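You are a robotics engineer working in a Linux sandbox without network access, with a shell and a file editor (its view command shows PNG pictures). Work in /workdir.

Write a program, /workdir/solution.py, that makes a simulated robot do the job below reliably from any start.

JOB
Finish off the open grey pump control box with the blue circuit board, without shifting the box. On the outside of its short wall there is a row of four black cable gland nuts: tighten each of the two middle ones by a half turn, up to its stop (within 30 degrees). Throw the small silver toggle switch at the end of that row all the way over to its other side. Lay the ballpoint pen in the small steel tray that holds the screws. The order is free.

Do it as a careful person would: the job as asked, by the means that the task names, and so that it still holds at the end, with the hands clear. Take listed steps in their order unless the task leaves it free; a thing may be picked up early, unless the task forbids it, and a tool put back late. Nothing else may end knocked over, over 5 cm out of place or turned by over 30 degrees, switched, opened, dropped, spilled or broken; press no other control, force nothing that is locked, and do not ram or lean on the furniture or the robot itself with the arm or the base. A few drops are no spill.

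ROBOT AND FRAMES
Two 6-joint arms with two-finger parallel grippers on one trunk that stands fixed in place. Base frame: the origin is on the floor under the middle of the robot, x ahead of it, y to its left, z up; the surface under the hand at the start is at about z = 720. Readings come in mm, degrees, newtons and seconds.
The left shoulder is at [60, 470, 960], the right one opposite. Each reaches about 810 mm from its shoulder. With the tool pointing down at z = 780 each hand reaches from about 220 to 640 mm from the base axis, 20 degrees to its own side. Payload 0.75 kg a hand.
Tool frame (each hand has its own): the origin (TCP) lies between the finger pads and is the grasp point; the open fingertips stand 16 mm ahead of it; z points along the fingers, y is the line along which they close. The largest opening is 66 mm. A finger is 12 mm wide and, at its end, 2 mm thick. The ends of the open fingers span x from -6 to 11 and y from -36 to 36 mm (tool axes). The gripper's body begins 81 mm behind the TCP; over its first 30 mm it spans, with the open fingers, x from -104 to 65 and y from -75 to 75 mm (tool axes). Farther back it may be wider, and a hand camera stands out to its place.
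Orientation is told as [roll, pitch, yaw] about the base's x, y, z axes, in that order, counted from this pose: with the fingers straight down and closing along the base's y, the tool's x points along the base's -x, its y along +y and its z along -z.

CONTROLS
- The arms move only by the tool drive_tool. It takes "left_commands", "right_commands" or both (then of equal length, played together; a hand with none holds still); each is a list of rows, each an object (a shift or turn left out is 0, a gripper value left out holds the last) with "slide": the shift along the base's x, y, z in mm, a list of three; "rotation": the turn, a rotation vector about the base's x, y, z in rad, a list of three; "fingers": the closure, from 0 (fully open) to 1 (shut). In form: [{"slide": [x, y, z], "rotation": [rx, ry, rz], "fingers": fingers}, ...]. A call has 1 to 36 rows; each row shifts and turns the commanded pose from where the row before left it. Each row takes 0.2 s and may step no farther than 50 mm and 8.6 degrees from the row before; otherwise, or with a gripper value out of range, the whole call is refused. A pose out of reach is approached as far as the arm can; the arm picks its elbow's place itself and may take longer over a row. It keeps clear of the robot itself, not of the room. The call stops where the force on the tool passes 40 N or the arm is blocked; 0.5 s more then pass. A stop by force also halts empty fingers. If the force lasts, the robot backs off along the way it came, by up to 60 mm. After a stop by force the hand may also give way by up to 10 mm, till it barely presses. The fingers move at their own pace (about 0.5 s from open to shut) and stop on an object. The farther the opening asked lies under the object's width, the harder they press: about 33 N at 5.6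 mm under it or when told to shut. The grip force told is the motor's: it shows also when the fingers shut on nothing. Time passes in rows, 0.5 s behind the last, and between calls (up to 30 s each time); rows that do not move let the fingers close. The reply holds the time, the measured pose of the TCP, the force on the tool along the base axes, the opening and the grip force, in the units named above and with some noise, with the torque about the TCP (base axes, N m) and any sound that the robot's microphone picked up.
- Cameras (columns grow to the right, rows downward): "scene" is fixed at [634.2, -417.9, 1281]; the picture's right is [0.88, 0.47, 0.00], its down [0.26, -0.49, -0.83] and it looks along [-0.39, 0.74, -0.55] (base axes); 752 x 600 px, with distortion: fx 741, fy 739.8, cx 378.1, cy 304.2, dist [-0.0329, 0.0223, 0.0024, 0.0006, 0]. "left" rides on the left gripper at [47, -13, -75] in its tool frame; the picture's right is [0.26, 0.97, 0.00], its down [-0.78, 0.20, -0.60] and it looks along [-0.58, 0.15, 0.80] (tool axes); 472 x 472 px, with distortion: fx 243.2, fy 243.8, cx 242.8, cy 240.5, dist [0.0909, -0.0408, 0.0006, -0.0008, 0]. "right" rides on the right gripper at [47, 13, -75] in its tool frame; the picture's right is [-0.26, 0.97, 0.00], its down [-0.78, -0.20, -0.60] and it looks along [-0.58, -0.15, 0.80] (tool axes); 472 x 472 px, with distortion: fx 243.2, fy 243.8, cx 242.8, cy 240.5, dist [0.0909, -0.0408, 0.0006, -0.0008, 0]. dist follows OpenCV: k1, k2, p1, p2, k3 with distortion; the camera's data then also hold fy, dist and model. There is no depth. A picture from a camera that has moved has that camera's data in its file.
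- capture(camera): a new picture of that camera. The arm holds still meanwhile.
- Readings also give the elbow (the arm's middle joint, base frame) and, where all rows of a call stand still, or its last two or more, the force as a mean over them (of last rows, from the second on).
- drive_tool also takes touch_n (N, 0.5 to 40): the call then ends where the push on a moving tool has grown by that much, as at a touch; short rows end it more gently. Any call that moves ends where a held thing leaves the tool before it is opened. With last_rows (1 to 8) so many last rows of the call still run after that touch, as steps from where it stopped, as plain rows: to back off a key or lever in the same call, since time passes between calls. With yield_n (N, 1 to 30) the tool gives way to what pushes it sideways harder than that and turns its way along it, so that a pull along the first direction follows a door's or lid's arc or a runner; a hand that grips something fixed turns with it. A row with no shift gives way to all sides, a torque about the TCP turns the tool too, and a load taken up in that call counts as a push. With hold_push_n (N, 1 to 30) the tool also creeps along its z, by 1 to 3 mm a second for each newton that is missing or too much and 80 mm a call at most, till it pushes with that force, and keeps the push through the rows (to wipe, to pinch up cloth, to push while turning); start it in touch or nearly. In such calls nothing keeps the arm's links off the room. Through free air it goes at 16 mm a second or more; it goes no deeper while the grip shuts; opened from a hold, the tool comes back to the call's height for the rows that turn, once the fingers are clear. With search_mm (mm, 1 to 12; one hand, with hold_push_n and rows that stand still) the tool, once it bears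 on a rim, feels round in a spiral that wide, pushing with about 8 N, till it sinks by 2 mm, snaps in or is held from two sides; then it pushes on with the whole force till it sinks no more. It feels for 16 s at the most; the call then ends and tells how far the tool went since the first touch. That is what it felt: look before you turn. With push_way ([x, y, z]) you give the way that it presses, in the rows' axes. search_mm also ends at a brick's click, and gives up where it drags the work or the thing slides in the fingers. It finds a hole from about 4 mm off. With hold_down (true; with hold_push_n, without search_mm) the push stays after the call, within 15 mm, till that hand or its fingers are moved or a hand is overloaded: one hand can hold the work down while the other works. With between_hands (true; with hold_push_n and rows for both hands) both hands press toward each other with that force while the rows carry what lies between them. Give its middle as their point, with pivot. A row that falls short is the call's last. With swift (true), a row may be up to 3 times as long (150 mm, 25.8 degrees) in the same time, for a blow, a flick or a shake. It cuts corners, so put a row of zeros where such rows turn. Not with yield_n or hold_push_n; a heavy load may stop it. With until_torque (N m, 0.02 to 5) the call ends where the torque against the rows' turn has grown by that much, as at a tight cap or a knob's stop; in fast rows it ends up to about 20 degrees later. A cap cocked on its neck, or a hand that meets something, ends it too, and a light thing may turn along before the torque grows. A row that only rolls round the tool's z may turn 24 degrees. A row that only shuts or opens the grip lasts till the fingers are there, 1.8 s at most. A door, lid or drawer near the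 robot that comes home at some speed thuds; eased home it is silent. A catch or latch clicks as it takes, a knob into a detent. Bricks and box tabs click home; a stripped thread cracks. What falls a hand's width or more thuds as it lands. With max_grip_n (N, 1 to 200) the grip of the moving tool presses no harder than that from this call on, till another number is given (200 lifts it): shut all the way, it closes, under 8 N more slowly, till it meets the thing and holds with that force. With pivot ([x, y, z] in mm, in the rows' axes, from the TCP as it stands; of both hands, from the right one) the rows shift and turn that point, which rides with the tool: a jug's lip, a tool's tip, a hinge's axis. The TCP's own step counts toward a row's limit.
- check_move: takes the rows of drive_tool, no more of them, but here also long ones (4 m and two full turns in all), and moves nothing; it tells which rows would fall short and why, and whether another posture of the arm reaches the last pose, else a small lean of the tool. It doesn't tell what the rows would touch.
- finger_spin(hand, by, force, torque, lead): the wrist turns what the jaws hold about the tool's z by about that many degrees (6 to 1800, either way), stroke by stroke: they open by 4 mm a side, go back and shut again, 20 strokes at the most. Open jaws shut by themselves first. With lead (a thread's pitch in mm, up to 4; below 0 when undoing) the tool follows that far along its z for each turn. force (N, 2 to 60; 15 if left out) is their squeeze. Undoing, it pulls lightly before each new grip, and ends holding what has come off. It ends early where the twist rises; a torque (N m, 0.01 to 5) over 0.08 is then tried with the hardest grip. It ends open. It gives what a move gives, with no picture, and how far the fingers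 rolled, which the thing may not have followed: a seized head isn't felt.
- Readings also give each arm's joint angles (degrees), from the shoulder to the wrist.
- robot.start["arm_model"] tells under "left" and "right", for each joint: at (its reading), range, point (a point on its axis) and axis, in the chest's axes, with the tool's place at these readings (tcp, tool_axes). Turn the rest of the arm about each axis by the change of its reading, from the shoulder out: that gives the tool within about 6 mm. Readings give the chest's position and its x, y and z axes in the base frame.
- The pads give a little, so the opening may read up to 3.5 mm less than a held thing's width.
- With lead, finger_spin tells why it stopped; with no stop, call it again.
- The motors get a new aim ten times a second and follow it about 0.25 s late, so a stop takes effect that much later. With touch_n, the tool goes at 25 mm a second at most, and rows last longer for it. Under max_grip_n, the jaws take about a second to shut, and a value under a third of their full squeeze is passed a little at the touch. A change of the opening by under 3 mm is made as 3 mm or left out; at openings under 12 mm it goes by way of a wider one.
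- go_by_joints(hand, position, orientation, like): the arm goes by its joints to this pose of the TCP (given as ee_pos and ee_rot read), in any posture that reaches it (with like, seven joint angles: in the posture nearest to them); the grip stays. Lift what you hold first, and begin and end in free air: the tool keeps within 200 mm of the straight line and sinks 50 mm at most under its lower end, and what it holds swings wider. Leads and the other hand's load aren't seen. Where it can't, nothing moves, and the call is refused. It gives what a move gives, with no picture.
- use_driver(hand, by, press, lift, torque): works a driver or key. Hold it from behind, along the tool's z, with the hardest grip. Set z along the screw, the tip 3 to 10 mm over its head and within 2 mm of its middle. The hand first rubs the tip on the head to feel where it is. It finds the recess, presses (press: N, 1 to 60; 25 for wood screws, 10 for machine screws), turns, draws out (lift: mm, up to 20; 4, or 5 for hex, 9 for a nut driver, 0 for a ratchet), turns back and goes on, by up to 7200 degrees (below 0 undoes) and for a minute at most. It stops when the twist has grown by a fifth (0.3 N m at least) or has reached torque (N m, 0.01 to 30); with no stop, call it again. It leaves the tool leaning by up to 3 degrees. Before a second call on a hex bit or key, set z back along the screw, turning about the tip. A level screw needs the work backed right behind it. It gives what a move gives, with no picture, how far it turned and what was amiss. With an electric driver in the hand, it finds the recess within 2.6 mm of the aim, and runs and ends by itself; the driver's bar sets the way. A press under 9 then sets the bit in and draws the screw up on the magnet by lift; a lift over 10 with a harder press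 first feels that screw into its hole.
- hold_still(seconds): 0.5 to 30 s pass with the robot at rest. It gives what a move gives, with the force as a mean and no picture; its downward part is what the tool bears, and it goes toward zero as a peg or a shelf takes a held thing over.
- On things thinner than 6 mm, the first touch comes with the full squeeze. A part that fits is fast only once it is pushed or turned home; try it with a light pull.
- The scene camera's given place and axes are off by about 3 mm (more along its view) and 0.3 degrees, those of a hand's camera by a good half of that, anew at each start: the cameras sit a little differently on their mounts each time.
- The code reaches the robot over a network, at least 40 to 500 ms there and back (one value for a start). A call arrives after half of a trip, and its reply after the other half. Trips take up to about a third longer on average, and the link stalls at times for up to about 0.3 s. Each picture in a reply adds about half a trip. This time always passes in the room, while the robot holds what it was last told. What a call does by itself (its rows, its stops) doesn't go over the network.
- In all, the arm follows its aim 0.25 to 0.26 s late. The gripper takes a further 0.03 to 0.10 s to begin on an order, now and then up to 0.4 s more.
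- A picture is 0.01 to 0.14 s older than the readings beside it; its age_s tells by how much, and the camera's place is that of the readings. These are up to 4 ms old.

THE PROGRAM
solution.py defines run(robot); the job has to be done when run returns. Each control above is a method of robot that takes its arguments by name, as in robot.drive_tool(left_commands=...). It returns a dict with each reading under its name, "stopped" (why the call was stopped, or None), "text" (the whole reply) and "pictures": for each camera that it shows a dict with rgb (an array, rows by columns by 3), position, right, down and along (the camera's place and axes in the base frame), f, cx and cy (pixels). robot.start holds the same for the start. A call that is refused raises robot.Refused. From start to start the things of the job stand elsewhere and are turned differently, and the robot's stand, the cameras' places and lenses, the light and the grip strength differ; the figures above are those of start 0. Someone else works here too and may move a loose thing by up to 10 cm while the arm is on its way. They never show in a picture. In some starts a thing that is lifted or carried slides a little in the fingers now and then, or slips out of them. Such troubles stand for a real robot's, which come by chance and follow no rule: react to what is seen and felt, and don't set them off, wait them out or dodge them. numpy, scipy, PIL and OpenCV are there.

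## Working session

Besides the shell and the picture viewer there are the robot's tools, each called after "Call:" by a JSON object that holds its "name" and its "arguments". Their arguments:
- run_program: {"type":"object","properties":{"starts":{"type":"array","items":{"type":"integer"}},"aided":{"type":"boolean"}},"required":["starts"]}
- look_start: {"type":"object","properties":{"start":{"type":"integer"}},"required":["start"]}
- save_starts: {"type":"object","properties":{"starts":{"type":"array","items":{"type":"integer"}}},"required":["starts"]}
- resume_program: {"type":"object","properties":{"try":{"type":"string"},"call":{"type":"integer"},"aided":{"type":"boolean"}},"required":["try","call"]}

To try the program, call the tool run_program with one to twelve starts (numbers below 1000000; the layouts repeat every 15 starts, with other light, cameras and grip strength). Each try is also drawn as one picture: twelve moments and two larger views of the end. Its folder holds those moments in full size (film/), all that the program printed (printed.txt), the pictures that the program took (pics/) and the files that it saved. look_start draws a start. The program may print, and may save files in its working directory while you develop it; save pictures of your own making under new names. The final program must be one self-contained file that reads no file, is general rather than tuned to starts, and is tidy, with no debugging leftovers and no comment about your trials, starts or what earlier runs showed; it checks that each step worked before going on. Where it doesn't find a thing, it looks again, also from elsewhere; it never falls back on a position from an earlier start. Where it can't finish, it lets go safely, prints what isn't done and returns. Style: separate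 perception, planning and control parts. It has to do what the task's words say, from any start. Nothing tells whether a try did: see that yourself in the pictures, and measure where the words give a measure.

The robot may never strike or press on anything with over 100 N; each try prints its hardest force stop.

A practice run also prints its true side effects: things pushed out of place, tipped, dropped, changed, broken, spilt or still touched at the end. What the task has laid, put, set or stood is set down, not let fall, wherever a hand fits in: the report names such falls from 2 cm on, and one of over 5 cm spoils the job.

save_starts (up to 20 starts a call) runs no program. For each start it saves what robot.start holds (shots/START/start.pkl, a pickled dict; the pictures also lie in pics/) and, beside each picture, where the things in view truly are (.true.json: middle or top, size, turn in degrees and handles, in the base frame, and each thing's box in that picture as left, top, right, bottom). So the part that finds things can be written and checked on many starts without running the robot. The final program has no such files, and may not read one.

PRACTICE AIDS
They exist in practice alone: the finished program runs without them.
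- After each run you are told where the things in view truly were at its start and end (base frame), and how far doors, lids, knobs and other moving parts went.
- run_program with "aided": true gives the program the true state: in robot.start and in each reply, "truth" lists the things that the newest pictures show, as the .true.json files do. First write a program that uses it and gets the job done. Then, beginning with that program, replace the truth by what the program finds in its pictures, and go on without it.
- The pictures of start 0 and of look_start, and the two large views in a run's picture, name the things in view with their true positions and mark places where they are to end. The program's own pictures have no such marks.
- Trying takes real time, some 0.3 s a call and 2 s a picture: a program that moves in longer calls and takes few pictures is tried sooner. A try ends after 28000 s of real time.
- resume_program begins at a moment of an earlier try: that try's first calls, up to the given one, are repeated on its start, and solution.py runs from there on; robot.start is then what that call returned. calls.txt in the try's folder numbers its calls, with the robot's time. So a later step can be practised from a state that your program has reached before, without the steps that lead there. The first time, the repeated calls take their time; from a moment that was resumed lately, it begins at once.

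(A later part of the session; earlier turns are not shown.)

Call:
{"name": "run_program", "arguments": {"starts": [1508,1509,1510,1511,1512,1513,1514]}}

```text
start 1508: the program ran to its end; ended at 530 s after 216 calls; force stops 0; side effects: none; picture: runs/036_start1508/film.png
truly, at the start (base frame, mm): ballpoint pen middle [282.0, 59.0, 724.0], turned -16.0 degrees; screw tray middle [506.0, 45.0, 728.0], turned 121.0 degrees; pump gland nut middle [530.0, -166.0, 767.0], turned to 0.0 degrees (shut 0.0, open 180.0); solar gland nut middle [561.0, -148.0, 767.0], turned to 0.0 degrees (shut 0.0, open 180.0); mode switch middle [595.0, -121.0, 784.0], turned to -25.0 degrees (shut -25.0, open 25.0); sensor gland nut middle [506.0, -186.0, 767.0], turned to 0.0 degrees (shut 0.0, open 180.0); minus array plug middle [440.0, -199.0, 729.0], turned 127.0 degrees; TANK terminal screw middle [542.0, -247.0, 766.0], turned to 0.0 degrees (shut 0.0, open 360.0); COM2 terminal screw middle [550.0, -242.0, 766.0], turned to 0.0 degrees (shut 0.0, open 360.0); speed knob middle [552.0, -285.0, 773.0], turned to 0.0 degrees (shut 0.0, open 270.0); COM1 terminal screw middle [558.0, -236.0, 766.0], turned to 0.0 degrees (shut 0.0, open 360.0); WELL terminal screw middle [566.0, -231.0, 766.0], turned to 0.0 degrees (shut 0.0, open 360.0); knurled cover screw middle [476.0, 31.0, 728.0], turned 169.0 degrees; plus array plug middle [246.0, -346.0, 729.0], turned -45.0 degrees; knurled cover screw middle [496.0, 43.0, 728.0], turned 169.0 degrees; W terminal screw middle [579.0, -222.0, 766.0], turned to 0.0 degrees (shut 0.0, open 360.0)
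truly, at the end (base frame, mm): ballpoint pen middle [498.0, 23.0, 736.0], turned -161.0 degrees; screw tray middle [506.0, 45.0, 728.0], turned 121.0 degrees; pump gland nut middle [529.0, -169.0, 767.0], turned to 180.0 degrees (shut 0.0, open 180.0); solar gland nut middle [560.0, -151.0, 767.0], turned to 180.0 degrees (shut 0.0, open 180.0); mode switch middle [593.0, -123.0, 772.0], turned to 25.0 degrees (shut -25.0, open 25.0); plus array plug middle [246.0, -346.0, 729.0], turned -45.0 degrees; fuse carrier middle [335.0, -653.0, 799.0], turned -135.0 degrees; P+ fork lug middle [191.0, -481.0, 724.0], turned 69.0 degrees; terminal screwdriver middle [219.0, -554.0, 732.0], turned -43.0 degrees; isolator switch middle [238.0, -702.0, 794.0], turned to 0.0 degrees (shut 0.0, open 90.0); control box cover middle [504.0, -464.0, 731.0], turned -145.0 degrees; speed knob middle [553.0, -288.0, 773.0], turned to 0.0 degrees (shut 0.0, open 270.0); timer knob middle [571.0, -315.0, 773.0], turned to 0.0 degrees (shut 0.0, open 270.0); minus array plug middle [440.0, -199.0, 729.0], turned 127.0 degrees; TANK terminal screw middle [542.0, -250.0, 766.0], turned to 0.0 degrees (shut 0.0, open 360.0); red array lead middle [68.0, -553.0, 723.0]
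truly, parts that move: pump gland nut turns from 0 (shut) to 180 (open) degrees: 0 at the start, 0 to 180 on the way, 180 at the end; solar gland nut turns from 0 (shut) to 180 (open) degrees: 0 at the start, 0 to 180 on the way, 180 at the end; mode switch turns from -25 (shut) to 25 (open) degrees: -25 at the start, -25 to 25 on the way, 25 at the end; sensor gland nut turns from 0 (shut) to 180 (open) degrees: 0 at the start, 0 to 0 on the way, 0 at the end; TANK terminal screw turns from 0 (shut) to 360 (open) degrees: 0 at the start, 0 to 0 on the way, 0 at the end; COM2 terminal screw turns from 0 (shut) to 360 (open) degrees: 0 at the start, 0 to 0 on the way, 0 at the end; speed knob turns from 0 (shut) to 270 (open) degrees: 0 at the start, 0 to 0 on the way, 0 at the end; COM1 terminal screw turns from 0 (shut) to 360 (open) degrees: 0 at the start, 0 to 0 on the way, 0 at the end

start 1509: the program ran to its end; ended at 458 s after 188 calls; force stops 0; side effects: none; picture: runs/036_start1509/film.png
truly, at the start (base frame, mm): ballpoint pen middle [284.0, -172.0, 724.0], turned -23.0 degrees; screw tray middle [275.0, 100.0, 728.0], turned -78.0 degrees; pump gland nut middle [492.0, -43.0, 767.0], turned to 0.0 degrees (shut 0.0, open 180.0); solar gland nut middle [502.0, -8.0, 767.0], turned to 0.0 degrees (shut 0.0, open 180.0); mode switch middle [506.0, 35.0, 784.0], turned to -25.0 degrees (shut -25.0, open 25.0); sensor gland nut middle [489.0, -74.0, 767.0], turned to 0.0 degrees (shut 0.0, open 180.0); minus array plug middle [451.0, -130.0, 729.0], turned 171.0 degrees; knurled cover screw middle [308.0, 103.0, 728.0], turned -30.0 degrees; knurled cover screw middle [286.0, 99.0, 728.0], turned -30.0 degrees; knurled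 cover screw middle [263.0, 94.0, 728.0], turned -30.0 degrees; battery gland nut middle [509.0, 16.0, 767.0], turned to 0.0 degrees (shut 0.0, open 180.0); knurled cover screw middle [241.0, 89.0, 728.0], turned -30.0 degrees; speed knob middle [592.0, -111.0, 773.0], turned to 0.0 degrees (shut 0.0, open 270.0); black array lead middle [417.0, 232.0, 723.0]; plus array plug middle [418.0, -371.0, 729.0], turned 0.0 degrees; timer knob middle [624.0, -118.0, 773.0], turned to 0.0 degrees (shut 0.0, open 270.0)
truly, at the end (base frame, mm): ballpoint pen middle [291.0, 118.0, 736.0], turned -2.0 degrees; screw tray middle [275.0, 100.0, 728.0], turned -78.0 degrees; pump gland nut middle [492.0, -41.0, 767.0], turned to 180.0 degrees (shut 0.0, open 180.0); solar gland nut middle [502.0, -6.0, 767.0], turned to 180.0 degrees (shut 0.0, open 180.0); mode switch middle [507.0, 37.0, 772.0], turned to 25.0 degrees (shut -25.0, open 25.0); plus array plug middle [418.0, -371.0, 729.0], turned 0.0 degrees; W fork lug middle [448.0, 305.0, 724.0], turned -33.0 degrees; P+ fork lug middle [475.0, -505.0, 724.0], turned 114.0 degrees; V fork lug middle [480.0, 305.0, 724.0], turned -27.0 degrees; black array lead middle [417.0, 232.0, 723.0]; U fork lug middle [512.0, 305.0, 724.0], turned -22.0 degrees; red array lead middle [440.0, -643.0, 723.0]; yellow pump wire middle [574.0, 441.0, 723.0]; terminal screwdriver middle [546.0, -537.0, 732.0], turned 2.0 degrees; blue pump wire middle [585.0, 427.0, 723.0]; brown pump wire middle [595.0, 412.0, 723.0]
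truly, parts that move: pump gland nut turns from 0 (shut) to 180 (open) degrees: 0 at the start, 0 to 180 on the way, 180 at the end; solar gland nut turns from 0 (shut) to 180 (open) degrees: 0 at the start, 0 to 180 on the way, 180 at the end; mode switch turns from -25 (shut) to 25 (open) degrees: -25 at the start, -25 to 25 on the way, 25 at the end; sensor gland nut turns from 0 (shut) to 180 (open) degrees: 0 at the start, 0 to 0 on the way, 0 at the end; battery gland nut turns from 0 (shut) to 180 (open) degrees: 0 at the start, 0 to 0 on the way, 0 at the end; speed knob turns from 0 (shut) to 270 (open) degrees: 0 at the start, 0 to 0 on the way, 0 at the end; timer knob turns from 0 (shut) to 270 (open) degrees: 0 at the start, 0 to 0 on the way, 0 at the end; W terminal screw turns from 0 (shut) to 360 (open) degrees: 0 at the start, 0 to 0 on the way, 0 at the end

start 1510: the program ran to its end; ended at 442 s after 192 calls; force stops 0; side effects: none; picture: runs/036_start1510/film.png
truly, at the start (base frame, mm): ballpoint pen middle [351.0, -136.0, 724.0], turned 103.0 degrees; screw tray middle [418.0, 122.0, 728.0], turned 1.0 degrees; pump gland nut middle [592.0, 58.0, 767.0], turned to 0.0 degrees (shut 0.0, open 180.0); solar gland nut middle [602.0, 92.0, 767.0], turned to 0.0 degrees (shut 0.0, open 180.0); mode switch middle [606.0, 135.0, 784.0], turned to -25.0 degrees (shut -25.0, open 25.0); knurled cover screw middle [421.0, 155.0, 728.0], turned 50.0 degrees; knurled cover screw middle [421.0, 132.0, 728.0], turned 50.0 degrees; knurled cover screw middle [422.0, 109.0, 728.0], turned 50.0 degrees; knurled cover screw middle [422.0, 86.0, 728.0], turned 50.0 degrees; black array lead middle [517.0, 332.0, 723.0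]; battery gland nut middle [609.0, 116.0, 767.0], turned to 0.0 degrees (shut 0.0, open 180.0); minus array plug middle [551.0, -30.0, 729.0], turned 171.0 degrees; sensor gland nut middle [589.0, 26.0, 767.0], turned to 0.0 degrees (shut 0.0, open 180.0); W fork lug middle [548.0, 405.0, 724.0], turned -33.0 degrees; V fork lug middle [580.0, 405.0, 724.0], turned -27.0 degrees; TANK terminal screw middle [658.0, 9.0, 766.0], turned to 0.0 degrees (shut 0.0, open 360.0)
truly, at the end (base frame, mm): ballpoint pen middle [406.0, 139.0, 735.0], turned 78.0 degrees; screw tray middle [418.0, 122.0, 728.0], turned 1.0 degrees; pump gland nut middle [593.0, 57.0, 767.0], turned to 180.0 degrees (shut 0.0, open 180.0); solar gland nut middle [602.0, 92.0, 767.0], turned to 180.0 degrees (shut 0.0, open 180.0); mode switch middle [606.0, 135.0, 772.0], turned to 25.0 degrees (shut -25.0, open 25.0); black array lead middle [517.0, 332.0, 723.0]; W fork lug middle [548.0, 405.0, 724.0], turned -33.0 degrees; plus array plug middle [519.0, -271.0, 729.0], turned 0.0 degrees; red array lead middle [540.0, -543.0, 723.0]; V fork lug middle [580.0, 405.0, 724.0], turned -27.0 degrees; P+ fork lug middle [575.0, -405.0, 724.0], turned 114.0 degrees; knurled cover screw middle [421.0, 155.0, 728.0], turned 50.0 degrees
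truly, parts that move: pump gland nut turns from 0 (shut) to 180 (open) degrees: 0 at the start, 0 to 180 on the way, 180 at the end; solar gland nut turns from 0 (shut) to 180 (open) degrees: 0 at the start, 0 to 180 on the way, 180 at the end; mode switch turns from -25 (shut) to 25 (open) degrees: -25 at the start, -25 to 25 on the way, 25 at the end; battery gland nut turns from 0 (shut) to 180 (open) degrees: 0 at the start, 0 to 0 on the way, 0 at the end; sensor gland nut turns from 0 (shut) to 180 (open) degrees: 0 at the start, 0 to 0 on the way, 0 at the end; TANK terminal screw turns from 0 (shut) to 360 (open) degrees: 0 at the start, 0 to 0 on the way, 0 at the end; B+ terminal screw turns from 0 (shut) to 360 (open) degrees: 0 at the start, 0 to 0 on the way, 0 at the end; B- terminal screw turns from 0 (shut) to 360 (open) degrees: 0 at the start, 0 to 0 on the way, 0 at the end

start 1511: the program ran to its end; ended at 476 s after 192 calls; force stops 0; side effects: none; picture: runs/036_start1511/film.png
truly, at the start (base frame, mm): ballpoint pen middle [284.0, -137.0, 724.0], turned -65.0 degrees; screw tray middle [247.0, 62.0, 728.0], turned 113.0 degrees; pump gland nut middle [542.0, 7.0, 767.0], turned to 0.0 degrees (shut 0.0, open 180.0); solar gland nut middle [552.0, 42.0, 767.0], turned to 0.0 degrees (shut 0.0, open 180.0); mode switch middle [556.0, 85.0, 784.0], turned to -25.0 degrees (shut -25.0, open 25.0); minus array plug middle [501.0, -80.0, 729.0], turned 171.0 degrees; knurled cover screw middle [279.0, 79.0, 728.0], turned 161.0 degrees; sensor gland nut middle [539.0, -24.0, 767.0], turned to 0.0 degrees (shut 0.0, open 180.0); battery gland nut middle [559.0, 66.0, 767.0], turned to 0.0 degrees (shut 0.0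, open 180.0); knurled cover screw middle [257.0, 70.0, 728.0], turned 161.0 degrees; black array lead middle [467.0, 282.0, 723.0]; plus array plug middle [468.0, -321.0, 729.0], turned 0.0 degrees; knurled cover screw middle [236.0, 61.0, 728.0], turned 161.0 degrees; TANK terminal screw middle [608.0, -41.0, 766.0], turned to 0.0 degrees (shut 0.0, open 360.0); knurled cover screw middle [215.0, 52.0, 728.0], turned 161.0 degrees; COM2 terminal screw middle [610.0, -32.0, 766.0], turned to 0.0 degrees (shut 0.0, open 360.0)
truly, at the end (base frame, mm): ballpoint pen middle [270.0, 60.0, 736.0], turned 37.0 degrees; screw tray middle [247.0, 62.0, 728.0], turned 113.0 degrees; pump gland nut middle [542.0, 8.0, 767.0], turned to 180.0 degrees (shut 0.0, open 180.0); solar gland nut middle [552.0, 43.0, 767.0], turned to 180.0 degrees (shut 0.0, open 180.0); mode switch middle [556.0, 86.0, 772.0], turned to 25.0 degrees (shut -25.0, open 25.0); plus array plug middle [468.0, -321.0, 729.0], turned 0.0 degrees; W fork lug middle [498.0, 355.0, 724.0], turned -33.0 degrees; black array lead middle [467.0, 282.0, 723.0]; P+ fork lug middle [525.0, -455.0, 724.0], turned 114.0 degrees; V fork lug middle [530.0, 355.0, 724.0], turned -27.0 degrees; red array lead middle [490.0, -593.0, 723.0]; U fork lug middle [562.0, 355.0, 724.0], turned -22.0 degrees; terminal screwdriver middle [596.0, -487.0, 732.0], turned 2.0 degrees
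truly, parts that move: pump gland nut turns from 0 (shut) to 180 (open) degrees: 0 at the start, 0 to 180 on the way, 180 at the end; solar gland nut turns from 0 (shut) to 180 (open) degrees: 0 at the start, 0 to 180 on the way, 180 at the end; mode switch turns from -25 (shut) to 25 (open) degrees: -25 at the start, -25 to 25 on the way, 25 at the end; sensor gland nut turns from 0 (shut) to 180 (open) degrees: 0 at the start, 0 to 0 on the way, 0 at the end; battery gland nut turns from 0 (shut) to 180 (open) degrees: 0 at the start, 0 to 0 on the way, 0 at the end; TANK terminal screw turns from 0 (shut) to 360 (open) degrees: 0 at the start, 0 to 0 on the way, 0 at the end; COM2 terminal screw turns from 0 (shut) to 360 (open) degrees: 0 at the start, 0 to 0 on the way, 0 at the end; B+ terminal screw turns from 0 (shut) to 360 (open) degrees: 0 at the start, 0 to 0 on the way, 0 at the end

start 1512: the program ran to its end; ended at 463 s after 190 calls; force stops 0; side effects: none; picture: runs/036_start1512/film.png
truly, at the start (base frame, mm): ballpoint pen middle [356.0, -64.0, 724.0], turned 74.0 degrees; screw tray middle [350.0, 91.0, 728.0], turned 61.0 degrees; pump gland nut middle [592.0, 57.0, 767.0], turned to 0.0 degrees (shut 0.0, open 180.0); solar gland nut middle [602.0, 92.0, 767.0], turned to 0.0 degrees (shut 0.0, open 180.0); mode switch middle [606.0, 135.0, 784.0], turned to -25.0 degrees (shut -25.0, open 25.0); knurled cover screw middle [323.0, 110.0, 728.0], turned 109.0 degrees; knurled cover screw middle [343.0, 99.0, 728.0], turned 109.0 degrees; knurled cover screw middle [363.0, 88.0, 728.0], turned 109.0 degrees; knurled cover screw middle [383.0, 77.0, 728.0], turned 109.0 degrees; black array lead middle [517.0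, 332.0, 723.0]; battery gland nut middle [609.0, 116.0, 767.0], turned to 0.0 degrees (shut 0.0, open 180.0); W fork lug middle [548.0, 405.0, 724.0], turned -33.0 degrees; sensor gland nut middle [589.0, 26.0, 767.0], turned to 0.0 degrees (shut 0.0, open 180.0); minus array plug middle [551.0, -30.0, 729.0], turned 171.0 degrees; V fork lug middle [580.0, 405.0, 724.0], turned -27.0 degrees; U fork lug middle [612.0, 405.0, 724.0], turned -22.0 degrees
truly, at the end (base frame, mm): ballpoint pen middle [358.0, 67.0, 736.0], turned -14.0 degrees; screw tray middle [350.0, 91.0, 728.0], turned 61.0 degrees; pump gland nut middle [592.0, 58.0, 767.0], turned to 180.0 degrees (shut 0.0, open 180.0); solar gland nut middle [602.0, 92.0, 767.0], turned to 180.0 degrees (shut 0.0, open 180.0); mode switch middle [606.0, 135.0, 772.0], turned to 25.0 degrees (shut -25.0, open 25.0); black array lead middle [517.0, 332.0, 723.0]; W fork lug middle [548.0, 405.0, 724.0], turned -33.0 degrees; plus array plug middle [518.0, -271.0, 729.0], turned 0.0 degrees; red array lead middle [540.0, -543.0, 723.0]; P+ fork lug middle [575.0, -405.0, 724.0], turned 114.0 degrees; V fork lug middle [580.0, 405.0, 724.0], turned -27.0 degrees; knurled cover screw middle [323.0, 110.0, 728.0], turned 109.0 degrees; U fork lug middle [612.0, 405.0, 724.0], turned -22.0 degrees
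truly, parts that move: pump gland nut turns from 0 (shut) to 180 (open) degrees: 0 at the start, 0 to 180 on the way, 180 at the end; solar gland nut turns from 0 (shut) to 180 (open) degrees: 0 at the start, 0 to 180 on the way, 180 at the end; mode switch turns from -25 (shut) to 25 (open) degrees: -25 at the start, -25 to 25 on the way, 25 at the end; battery gland nut turns from 0 (shut) to 180 (open) degrees: 0 at the start, 0 to 0 on the way, 0 at the end; sensor gland nut turns from 0 (shut) to 180 (open) degrees: 0 at the start, 0 to 0 on the way, 0 at the end; W terminal screw turns from 0 (shut) to 360 (open) degrees: 0 at the start, 0 to 0 on the way, 0 at the end; V terminal screw turns from 0 (shut) to 360 (open) degrees: 0 at the start, 0 to 0 on the way, 0 at the end; U terminal screw turns from 0 (shut) to 360 (open) degrees: 0 at the start, 0 to 0 on the way, 0 at the end

start 1513: the program ran to its end; ended at 460 s after 183 calls; force stops 0; side effects: none; picture: runs/036_start1513/film.png
truly, at the start (base frame, mm): ballpoint pen middle [227.0, -241.0, 724.0], turned -59.0 degrees; screw tray middle [361.0, 92.0, 728.0], turned 126.0 degrees; pump gland nut middle [542.0, -93.0, 767.0], turned to 0.0 degrees (shut 0.0, open 180.0); solar gland nut middle [552.0, -58.0, 767.0], turned to 0.0 degrees (shut 0.0, open 180.0); mode switch middle [556.0, -15.0, 784.0], turned to -25.0 degrees (shut -25.0, open 25.0); sensor gland nut middle [539.0, -124.0, 767.0], turned to 0.0 degrees (shut 0.0, open 180.0); minus array plug middle [501.0, -180.0, 729.0], turned 171.0 degrees; TANK terminal screw middle [608.0, -141.0, 766.0], turned to 0.0 degrees (shut 0.0, open 360.0); battery gland nut middle [559.0, -34.0, 767.0], turned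 to 0.0 degrees (shut 0.0, open 180.0); COM2 terminal screw middle [610.0, -132.0, 766.0], turned to 0.0 degrees (shut 0.0, open 360.0); COM1 terminal screw middle [612.0, -123.0, 766.0], turned to 0.0 degrees (shut 0.0, open 360.0); WELL terminal screw middle [614.0, -113.0, 766.0], turned to 0.0 degrees (shut 0.0, open 360.0); W terminal screw middle [616.0, -98.0, 766.0], turned to 0.0 degrees (shut 0.0, open 360.0); V terminal screw middle [618.0, -89.0, 766.0], turned to 0.0 degrees (shut 0.0, open 360.0); speed knob middle [642.0, -161.0, 773.0], turned to 0.0 degrees (shut 0.0, open 270.0); knurled cover screw middle [332.0, 75.0, 728.0], turned 175.0 degrees
truly, at the end (base frame, mm): ballpoint pen middle [390.0, 96.0, 737.0], turned -131.0 degrees; screw tray middle [361.0, 92.0, 728.0], turned 126.0 degrees; pump gland nut middle [542.0, -92.0, 767.0], turned to 180.0 degrees (shut 0.0, open 180.0); solar gland nut middle [552.0, -58.0, 767.0], turned to 180.0 degrees (shut 0.0, open 180.0); mode switch middle [556.0, -15.0, 772.0], turned to 25.0 degrees (shut -25.0, open 25.0); plus array plug middle [468.0, -421.0, 729.0], turned 0.0 degrees; W fork lug middle [498.0, 255.0, 724.0], turned -33.0 degrees; V fork lug middle [530.0, 255.0, 724.0], turned -27.0 degrees; black array lead middle [467.0, 182.0, 723.0]; minus array plug middle [501.0, -180.0, 729.0], turned 171.0 degrees; knurled cover screw middle [388.0, 116.0, 728.0], turned 175.0 degrees; U fork lug middle [562.0, 255.0, 724.0], turned -22.0 degrees
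truly, parts that move: pump gland nut turns from 0 (shut) to 180 (open) degrees: 0 at the start, 0 to 180 on the way, 180 at the end; solar gland nut turns from 0 (shut) to 180 (open) degrees: 0 at the start, 0 to 180 on the way, 180 at the end; mode switch turns from -25 (shut) to 25 (open) degrees: -25 at the start, -25 to 25 on the way, 25 at the end; sensor gland nut turns from 0 (shut) to 180 (open) degrees: 0 at the start, 0 to 0 on the way, 0 at the end; TANK terminal screw turns from 0 (shut) to 360 (open) degrees: 0 at the start, 0 to 0 on the way, 0 at the end; battery gland nut turns from 0 (shut) to 180 (open) degrees: 0 at the start, 0 to 0 on the way, 0 at the end; COM2 terminal screw turns from 0 (shut) to 360 (open) degrees: 0 at the start, 0 to 0 on the way, 0 at the end; COM1 terminal screw turns from 0 (shut) to 360 (open) degrees: 0 at the start, 0 to 0 on the way, 0 at the end

start 1514: the program ran to its end; ended at 513 s after 189 calls; force stops 0; side effects: none; picture: runs/036_start1514/film.png
truly, at the start (base frame, mm): ballpoint pen middle [252.0, -107.0, 724.0], turned -17.0 degrees; screw tray middle [252.0, 58.0, 728.0], turned -16.0 degrees; pump gland nut middle [542.0, 8.0, 767.0], turned to 0.0 degrees (shut 0.0, open 180.0); solar gland nut middle [552.0, 42.0, 767.0], turned to 0.0 degrees (shut 0.0, open 180.0); mode switch middle [556.0, 85.0, 784.0], turned to -25.0 degrees (shut -25.0, open 25.0); knurled cover screw middle [246.0, 23.0, 728.0], turned 32.0 degrees; knurled cover screw middle [252.0, 45.0, 728.0], turned 32.0 degrees; knurled cover screw middle [258.0, 67.0, 728.0], turned 32.0 degrees; knurled cover screw middle [265.0, 89.0, 728.0], turned 32.0 degrees; black array lead middle [467.0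, 282.0, 723.0]; W fork lug middle [498.0, 355.0, 724.0], turned -33.0 degrees; battery gland nut middle [559.0, 66.0, 767.0], turned to 0.0 degrees (shut 0.0, open 180.0); V fork lug middle [530.0, 355.0, 724.0], turned -27.0 degrees; U fork lug middle [562.0, 355.0, 724.0], turned -22.0 degrees; minus array plug middle [501.0, -80.0, 729.0], turned 171.0 degrees; sensor gland nut middle [539.0, -24.0, 767.0], turned to 0.0 degrees (shut 0.0, open 180.0)
truly, at the end (base frame, mm): ballpoint pen middle [244.0, 81.0, 736.0], turned 60.0 degrees; screw tray middle [252.0, 58.0, 728.0], turned -16.0 degrees; pump gland nut middle [542.0, 8.0, 767.0], turned to 180.0 degrees (shut 0.0, open 180.0); solar gland nut middle [552.0, 43.0, 767.0], turned to 180.0 degrees (shut 0.0, open 180.0); mode switch middle [556.0, 86.0, 772.0], turned to 25.0 degrees (shut -25.0, open 25.0); plus array plug middle [469.0, -321.0, 729.0], turned 0.0 degrees; W fork lug middle [498.0, 355.0, 724.0], turned -33.0 degrees; black array lead middle [467.0, 282.0, 723.0]; V fork lug middle [530.0, 355.0, 724.0], turned -27.0 degrees; P+ fork lug middle [525.0, -455.0, 724.0], turned 114.0 degrees; red array lead middle [490.0, -593.0, 723.0]; U fork lug middle [562.0, 355.0, 724.0], turned -22.0 degrees
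truly, parts that move: pump gland nut turns from 0 (shut) to 180 (open) degrees: 0 at the start, 0 to 180 on the way, 180 at the end; solar gland nut turns from 0 (shut) to 180 (open) degrees: 0 at the start, 0 to 180 on the way, 180 at the end; mode switch turns from -25 (shut) to 25 (open) degrees: -25 at the start, -25 to 25 on the way, 25 at the end; battery gland nut turns from 0 (shut) to 180 (open) degrees: 0 at the start, 0 to 0 on the way, 0 at the end; sensor gland nut turns from 0 (shut) to 180 (open) degrees: 0 at the start, 0 to 0 on the way, 0 at the end; B+ terminal screw turns from 0 (shut) to 360 (open) degrees: 0 at the start, 0 to 0 on the way, 0 at the end; B- terminal screw turns from 0 (shut) to 360 (open) degrees: 0 at the start, 0 to 0 on the way, 0 at the end; P+ terminal screw turns from 0 (shut) to 360 (open) degrees: 0 at the start, 0 to 0 on the way, 0 at the end
```

```bash
cd /workdir && for d in runs/035_* runs/036_*; do echo "$d: $(cat $d/printed.txt | tr '\n' ' ' | cut -c1-200)"; done; ls runs/035_start1503 runs/035_start1503/film; ls runs/035_start1503/pics | tail -8
```

```text
runs/035_start1500: 
runs/035_start1501: 
runs/035_start1502: 
runs/035_start1503: 
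runs/035_start1504: 
runs/035_start1505: 
runs/035_start1506: 
runs/035_start1507: 
runs/036_start1508: 
runs/036_start1509: 
runs/036_start1510: 
runs/036_start1511: 
runs/036_start1512: 
runs/036_start1513: 
runs/036_start1514: 
runs/035_start1503:
calls.txt
film
film.png
pics
printed.txt
solution.py

runs/035_start1503/film:
00_0s.png
01_32s.png
02_53s.png
03_78s.png
04_105s.png
05_130s.png
06_166s.png
07_198s.png
08_253s.png
09_316s.png
10_375s.png
11_467s.png
205_right.json
205_right.png
207_right.json
207_right.png
219_left.json
219_left.png
221_left.json
221_left.png
```

View /workdir/runs/035_start1503/film.png

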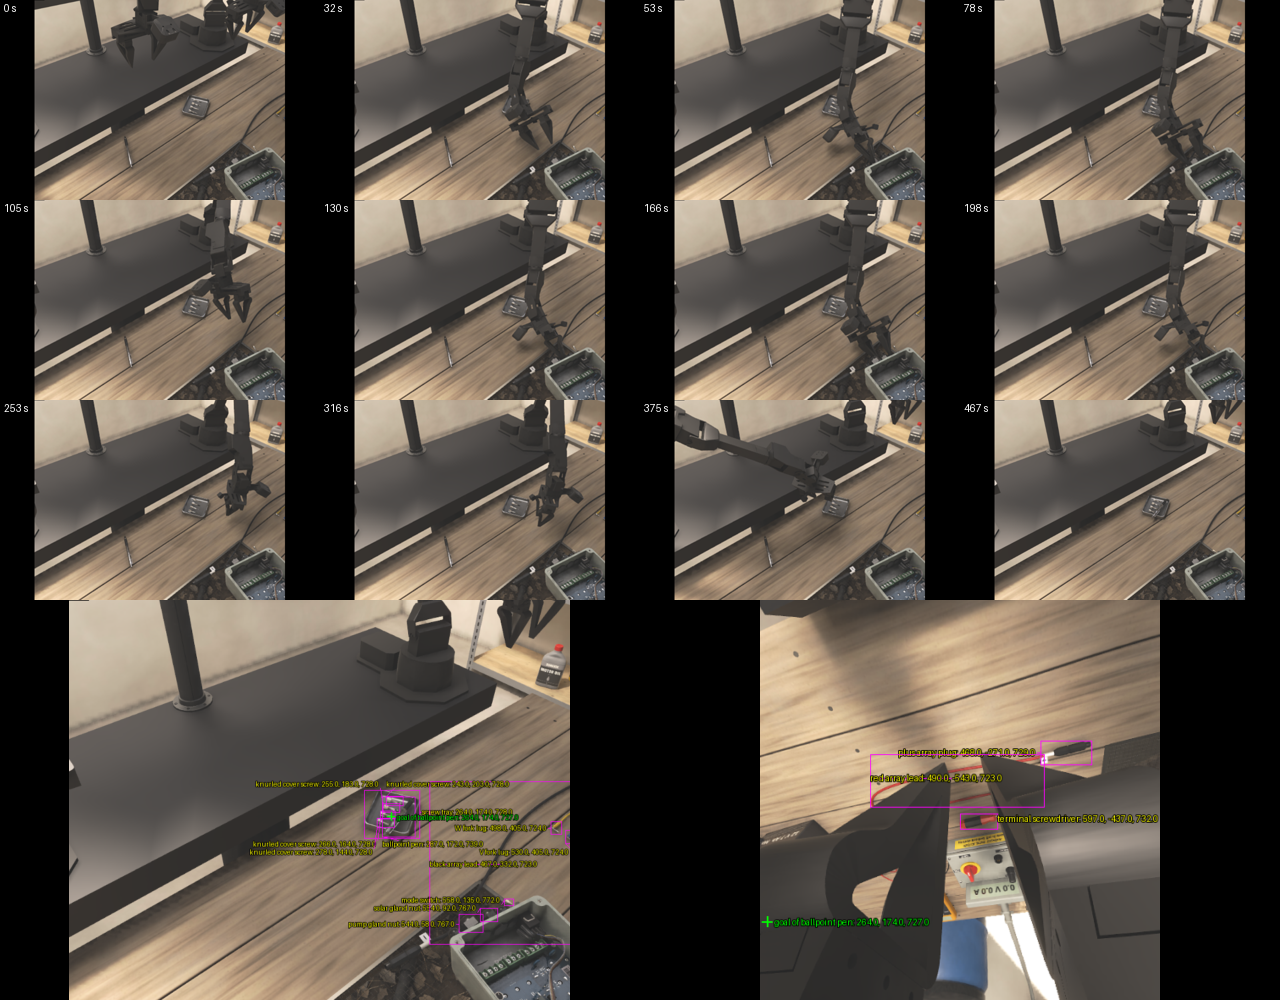

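```bash
cd /workdir && cat > /tmp/endviews.py <<'EOF'
import glob, os, json, numpy as np, cv2
tiles=[]; tiles2=[]
for d in sorted(glob.glob('runs/035_*')+glob.glob('runs/036_*')):
    pics=sorted(glob.glob(d+'/pics/*.png'))
    p=pics[-1]
    im=cv2.imread(p)
    im=cv2.resize(im,(380,380),interpolation=cv2.INTER_AREA)
    cv2.putText(im,d[-4:]+' '+os.path.basename(p),(4,16),0,0.5,(0,255,255),1)
    tiles.append(im)
    print(d,[os.path.basename(q) for q in pics[-4:]])
rows=[np.hstack(tiles[i:i+5]) for i in range(0,15,5)]
cv2.imwrite('/workdir/end_views_final.png',np.vstack(rows))
EOF
python3 /tmp/endviews.py; cat runs/035_start1503/pics/221_left.json
```

```text
runs/035_start1500 ['211_left.png', '213_left.png', '220_left.png', '222_left.png']
runs/035_start1501 ['235_right.png', '237_right.png', '245_left.png', '247_left.png']
runs/035_start1502 ['202_left.png', '204_left.png', '212_left.png', '214_left.png']
runs/035_start1503 ['205_right.png', '207_right.png', '219_left.png', '221_left.png']
runs/035_start1504 ['195_right.png', '197_right.png', '205_left.png', '207_left.png']
runs/035_start1505 ['220_right.png', '222_right.png', '231_right.png', '233_right.png']
runs/035_start1506 ['200_left.png', '202_left.png', '210_left.png', '212_left.png']
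runs/035_start1507 ['206_left.png', '208_left.png', '215_left.png', '218_left.png']
runs/036_start1508 ['245_left.png', '248_left.png', '254_left.png', '256_left.png']
runs/036_start1509 ['211_right.png', '213_right.png', '222_left.png', '224_left.png']
runs/036_start1510 ['218_left.png', '220_left.png', '227_left.png', '229_left.png']
runs/036_start1511 ['217_right.png', '220_right.png', '229_left.png', '231_left.png']
runs/036_start1512 ['215_right.png', '217_right.png', '225_left.png', '227_left.png']
runs/036_start1513 ['206_right.png', '208_right.png', '217_left.png', '219_left.png']
runs/036_start1514 ['215_right.png', '217_right.png', '226_left.png', '228_left.png']
{"position": [209.6, 217.9, 938.9], "right": [0.6527, 0.7564, -0.0426], "down": [0.6009, -0.4827, 0.637], "along": [0.4613, -0.4415, -0.7696], "f": 243.2, "cx": 242.8, "cy": 240.5, "fy": 243.8, "dist": [0.0909, -0.0408, 0.0006, -0.0008, 0], "model": "radial", "age_s": 0.025}
```

View /workdir/end_views_final.png

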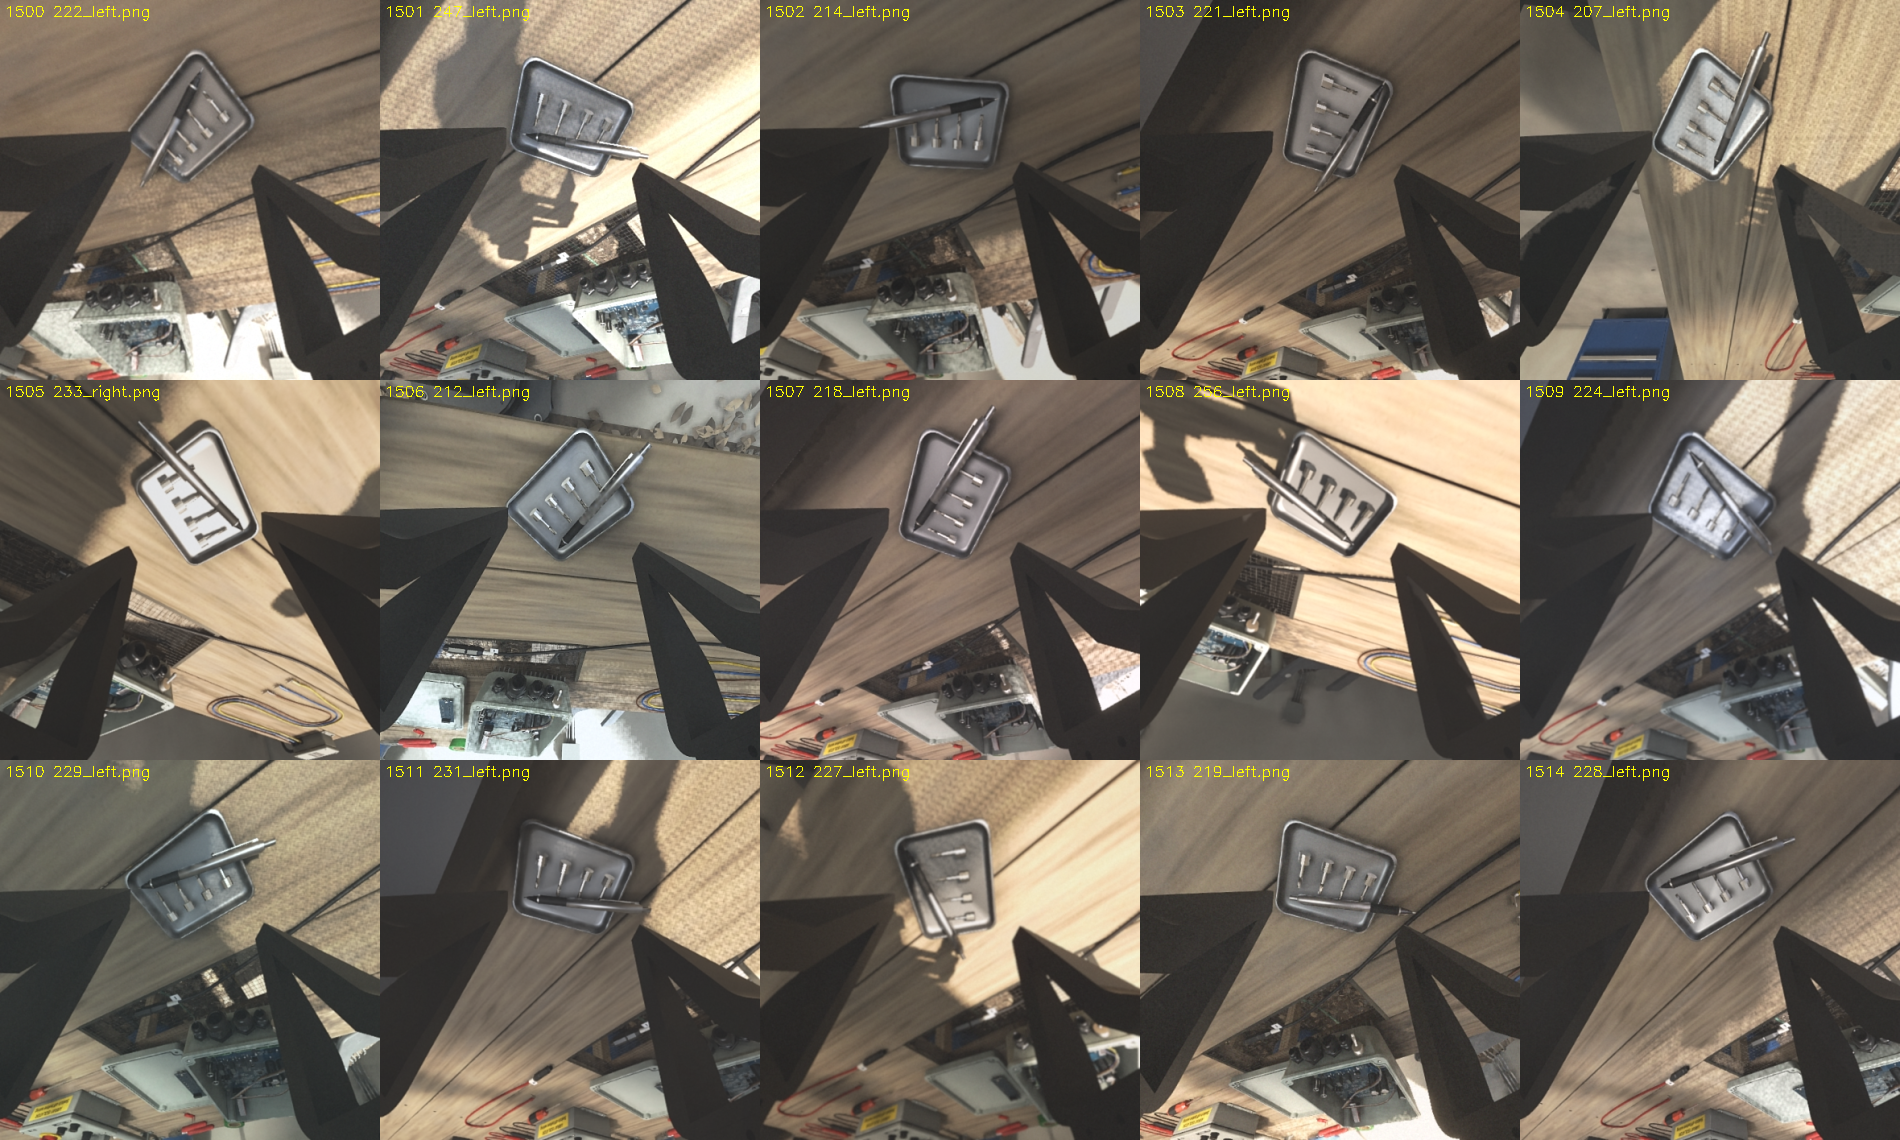

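```bash
cd /workdir && python3 - <<'EOF'
import cv2, numpy as np
a=cv2.imread('runs/035_start1503/pics/221_left.png')[40:260,140:360]
b=cv2.imread('runs/035_start1503/pics/219_left.png')[20:300,100:380]
c=cv2.imread('runs/035_start1503/film/11_467s.png'); print(c.shape)
c=c[260:380,425:545]
out=np.hstack([cv2.resize(x,(620,620),interpolation=cv2.INTER_CUBIC) for x in (a,b,c)])
out=np.clip(255*(out/255.)**0.7,0,255).astype(np.uint8)
cv2.imwrite('end_1503_zoom.png',out)
EOF
tail -32 runs/035_start1503/calls.txt | cut -c1-220; grep -n "def \|^class " solution.py | tail -40
```

```text
(400, 640, 3)
153 390.2 s drive_tool
154 390.5 s capture
155 394.0 s drive_tool
156 395.8 s drive_tool
157 397.0 s drive_tool
158 399.1 s drive_tool
159 400.9 s drive_tool
160 402.2 s drive_tool
161 405.2 s drive_tool
162 412.2 s drive_tool
163 414.0 s drive_tool
164 414.3 s capture
165 416.1 s capture
166 419.7 s drive_tool
167 420.2 s capture
168 422.0 s capture
169 424.2 s drive_tool
170 424.5 s capture
171 427.7 s drive_tool
172 429.5 s drive_tool
173 431.3 s drive_tool
174 434.3 s drive_tool
175 436.1 s drive_tool
176 437.5 s drive_tool
177 441.3 s drive_tool
178 449.6 s drive_tool
179 450.6 s drive_tool
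180 455.8 s drive_tool
181 456.1 s capture
182 458.6 s drive_tool
183 458.9 s capture
184 466.6 s drive_tool
1530:def required(plan):
1536:def view_wall(rig, arm, point, distance, dip, aside=0):
1545:def close_in(rig, arm, tool, standoff, opening=None):
1554:class NutTurner:
1557:    def __init__(self, rig, gland):
1563:    def attempt(self):
1572:    def _approach(self):
1577:    def _seen_shortfall(self):
1585:    def _grip_pose(self, angle, offset=(0, 0, 0)):
1588:    def _next_stroke(self):
1596:    def _holds(self):
1599:    def _stroke(self):
1618:    def _work(self):
1636:class ToggleThrower:
1641:    def __init__(self, rig):
1645:    def attempt(self):
1654:    def _approach(self):
1659:    def _seen_position(self, arm):
1665:    def _push(self, arm, push):
1667:        def placed(tool, offset=(0, 0, 0)):
1686:class PenMover:
1692:    def __init__(self, rig):
1697:    def attempt(self):
1725:    def _sights(self, thing, tool=None):
1739:    def _view(self, thing, tool=None):
1744:    def _take_arm_over(self, thing):
1748:    def _confirm_tray(self):
1752:    def _confirm_pen(self):
1761:    def _seen_in_tray(self):
1768:    def _holds(self):
1771:    def _check_hold(self):
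1775:    def _pick(self, errand):
1778:        def backed_off(distance):
1795:    def _carry(self, errand):
1801:    def _look_out(self, lookouts):
1810:    def _lay(self, errand):
1813:        def above(height):
1826:    def _set_down(self, tool):
1832:    def _put_back(self, errand):
1840:def run(robot):
```

View /workdir/end_1503_zoom.png

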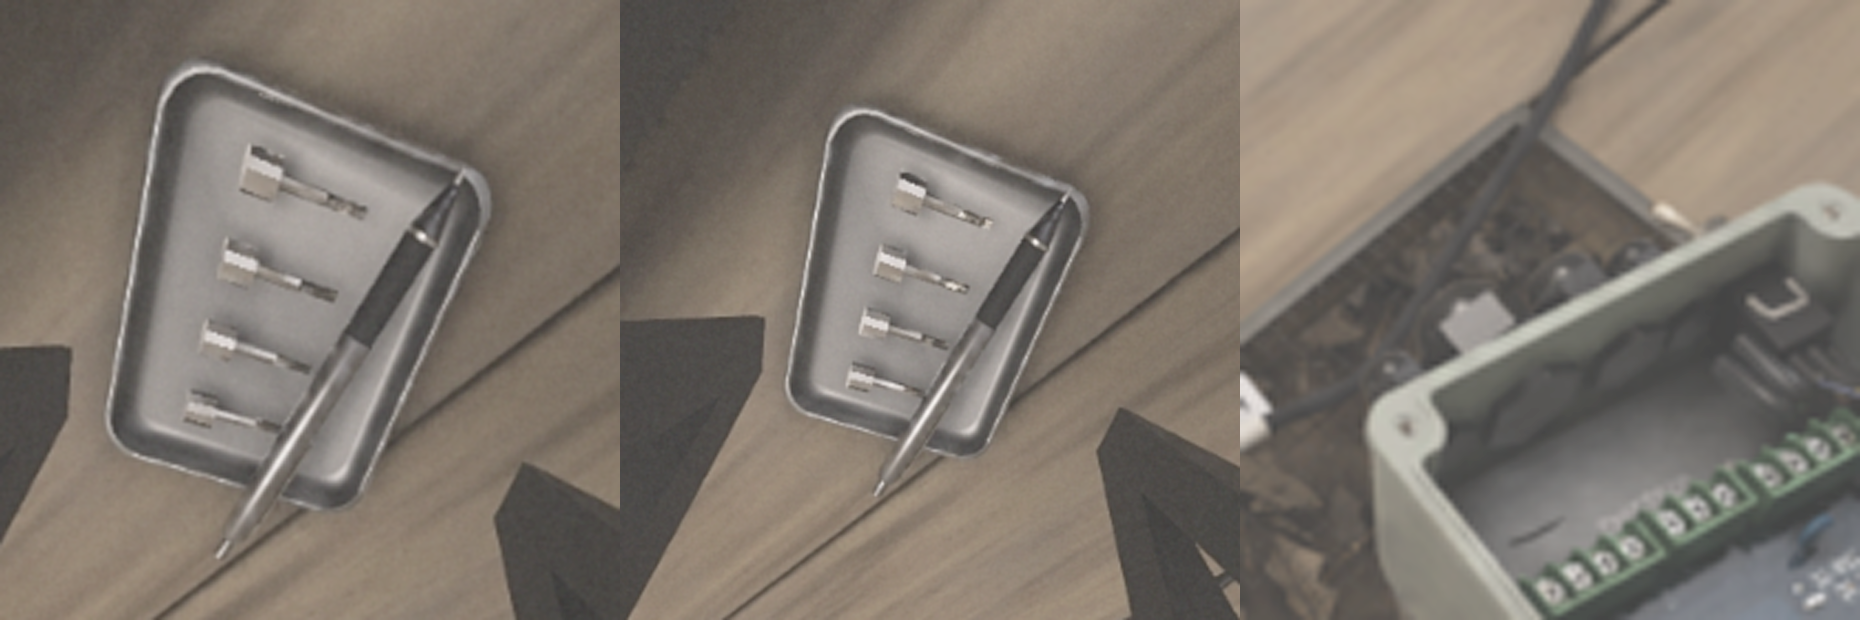

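```bash
cd /workdir && ls src dev && sed -n 1686,1854p solution.py
```

```text
dev:
arm0.py
base.py
e1.py
ed.py
hook.py
l73.pkl
pencases.pkl
pens.py
pp.sh
scen.py
shifts.py
strokes.py
t30.py
t31.py
t32.py
t33.py
t34.py
t35.py
t36.py
t37.py
t38.py
t39.py
t40.py
t41.py
t42.py
t43.py
t44.py
t45.py
t46.py
t47.py
t48.py
t49.py
t50.py
t51.py
t52.py
t53.py
t54.py
t55.py
t56.py
t57.py
t58.py
t59.py
t60.py
t61.py
t62.pkl
t62.py
t63.py
t70.py
t71.py
t72.pkl
t72.py
t73.py
t74.py
t75.py
t76.py
t77.py
t78.py
t79.pkl
t79.py
t80.py
t81.py
t82.py
t83.pkl
t83.py
t84.py
t85.py
t86.py
t87.py
t88.pkl
t88.py
trk.py
u2.py
util.py
x1.py
x2.py
x3.py
x4.py
x5.py
x6.py
x7.py
x7s.py
x8.py

src:
a_geometry.py
b_edges.py
c_models.py
d_things.py
e_estimate.py
f_planning.py
g_penplan.py
h_control.py
j_job.py
class PenMover:
    """Takes the pen from the bench and lays it in the tray."""

    task = "lay the pen in the tray"
    VIEW_DISTANCES = (130, 175, 95)

    def __init__(self, rig):
        self.rig, self.estimate = rig, rig.estimate
        self.arm = None
        self.touched = False

    def attempt(self):
        rig = self.rig
        if self._seen_in_tray():
            return
        rig.find("pen", self._confirm_pen)
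        if self.touched and well_inside(inverse(self.estimate.pose("tray")) @ self.estimate.pose("pen")):
            return
        self.arm = rig.take(best_hand(lambda hand: PenPlanner(rig.planner, hand).errand()))
        planner = PenPlanner(rig.planner, self.arm.hand)
        errand = required(planner.errand())
        if well_inside(errand.release):
            self._view("tray", errand.release @ errand.grip)
        self._view("pen", errand.grip)
        errand = required(planner.errand())
        try:
            self._pick(errand)
            self._carry(errand)
            if well_inside(errand.release):
                self._look_out(planner.lookouts(errand))
                self._lay(errand)
            else:
                self._set_down(self.estimate.pose("tray") @ errand.release @ errand.grip)
        finally:
            if self._holds():
                self._put_back(errand)
        if not self._seen_in_tray():
            raise StepFailed("it is not seen in the tray")

    def _sights(self, thing, tool=None):
        """Looks at a thing from above, or with the hand turned like a tool pose in its frame."""
        pose = self.estimate.pose(thing)
        like = None if tool is None else pose @ tool
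        for distance in self.VIEW_DISTANCES:
            if view := self.rig.planner.bench_view(self.arm.hand, pose[:3, 3], distance, like):
                self.arm.travel(view.tool, FULL_OPENING)
                if thing == "pen":
                    self.estimate.orient_pen(self.rig.capture(self.arm.hand))
                if sight := self.rig.look(self.arm.hand, thing, needed=False):
                    yield sight
                else:
                    self.estimate.loosen(thing, [10, 10, 0, 2])

    def _view(self, thing, tool=None):
        for sight in self._sights(thing, tool):
            return sight
        raise StepFailed(f"the {thing} is not seen where it should be")

    def _take_arm_over(self, thing):
        point, distance = self.estimate.pose(thing)[:3, 3], self.VIEW_DISTANCES[0]
        self.arm = self.rig.take(best_hand(lambda hand: self.rig.planner.bench_view(hand, point, distance)))

    def _confirm_tray(self):
        self._take_arm_over("tray")
        return self._view("tray")

    def _confirm_pen(self):
        """The slim pen tells an arm's height poorly, so each arm looks at the tray before it."""
        last_arm = self.arm
        self._take_arm_over("pen")
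        if self.arm is not last_arm:
            next(self._sights("tray"), None)
        if not any(has_pen_colours(*sight) for sight in self._sights("pen")):
            raise StepFailed("the pen is not seen where it should be")

    def _seen_in_tray(self):
        """Find the tray and the way round its screws lie; whether the pen has arrived in it."""
        sight = self.rig.find("tray", self._confirm_tray)
        if heads_side(*sight) < 0:
            self.estimate.turn_round("tray")
        return self.touched and any(pen_in_tray(*sight) for sight in self._sights("tray"))

    def _holds(self):
        return PEN_RADIUS < self.arm.opening() < 3 * PEN_RADIUS and self.arm.reading("grasp_force") > 4

    def _check_hold(self):
        if not self._holds():
            raise StepFailed("it is not between the fingers")

    def _pick(self, errand):
        arm = self.arm

        def backed_off(distance):
            return self.estimate.pose("pen") @ errand.grip @ shift(-distance * Z_AXIS)

        arm.travel(backed_off(PEN_STANDOFF), PEN_OPENING)
        self.rig.look(arm.hand, "pen")
        arm.move(backed_off(20), pace=4)
        self.rig.look(arm.hand, "pen", needed=False)
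        arm.settle(backed_off(20), 1.5)
        self.touched = True
        self.estimate.loosen("pen", [8, 8, 0, 6])
        for opening in (2 * PEN_RADIUS + 4, 0):   # leaning fingers reach deeper once they are nearly shut
            arm.move(shift(-0.5 * Z_AXIS) @ backed_off(0), pace=3, free=False)
            arm.relax()
            arm.grip(opening, PEN_SQUEEZE)
        arm.move(shift(CARRY_LIFT * Z_AXIS) @ backed_off(0), pace=5)
        self._check_hold()

    def _carry(self, errand):
        arrived = self.arm.trace(errand.way)
        self._check_hold()
        if not arrived:
            raise StepFailed("the arm was stopped on its way")

    def _look_out(self, lookouts):
        """Make sure that the tray is still there."""
        for tool in lookouts:
            self.arm.move(tool)
            self._check_hold()
            if self.rig.look(self.arm.hand, "tray", needed=False):
                return
        self.rig.look("scene", "tray")

    def _lay(self, errand):
        arm, grip = self.arm, errand.grip

        def above(height):
            return shift(height * Z_AXIS) @ self.estimate.pose("tray") @ errand.release @ grip

        for _ in range(2):
            grip = seen_grip(self.rig.capture(arm.hand), self.estimate.mounts[arm.hand], grip)
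            arm.move(above(19), pace=4)
            self._check_hold()
            self.rig.look(arm.hand, "tray", needed=False)
        if not arm.settle(above(19), 1.5):
            raise StepFailed("the hand does not come to rest over the tray")
        self._check_hold()
        self._set_down(above(0))

    def _set_down(self, tool):
        self.arm.move(tool, pace=3, free=False)
        self.arm.relax()
        self.arm.grip(PEN_RELEASE)
        self.arm.move(shift(10 * Z_AXIS) @ tool @ shift(-35 * Z_AXIS), pace=4)

    def _put_back(self, errand):
        """Return the pen to where it lay, so that the hand is free again."""
        nearest = np.argmin([np.linalg.norm((tool - self.arm.tool())[:3, 3]) for tool in errand.way])
        self.arm.move(errand.way[nearest])
        self.arm.trace(errand.way[nearest::-1])
        self._set_down(self.estimate.pose("pen") @ errand.grip)


def run(robot):
    rig = Rig(robot)
    steps = [NutTurner(rig, GLANDS[1]), NutTurner(rig, GLANDS[2]), ToggleThrower(rig), PenMover(rig)]
    tasks = [(step.task, step.attempt) for step in steps]
    tasks += [(f"take the {hand} hand clear", functools.partial(rig.park, hand)) for hand in HANDS]
    for task, attempt in tasks:
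        for _ in range(ATTEMPTS):
            try:
                attempt()
                break
            except (StepFailed, robot.Refused, ValueError, cv2.error) as failure:
                reason = failure
                rig.recover()
        else:
            print(f"Not done: {task}: {reason}.")
```

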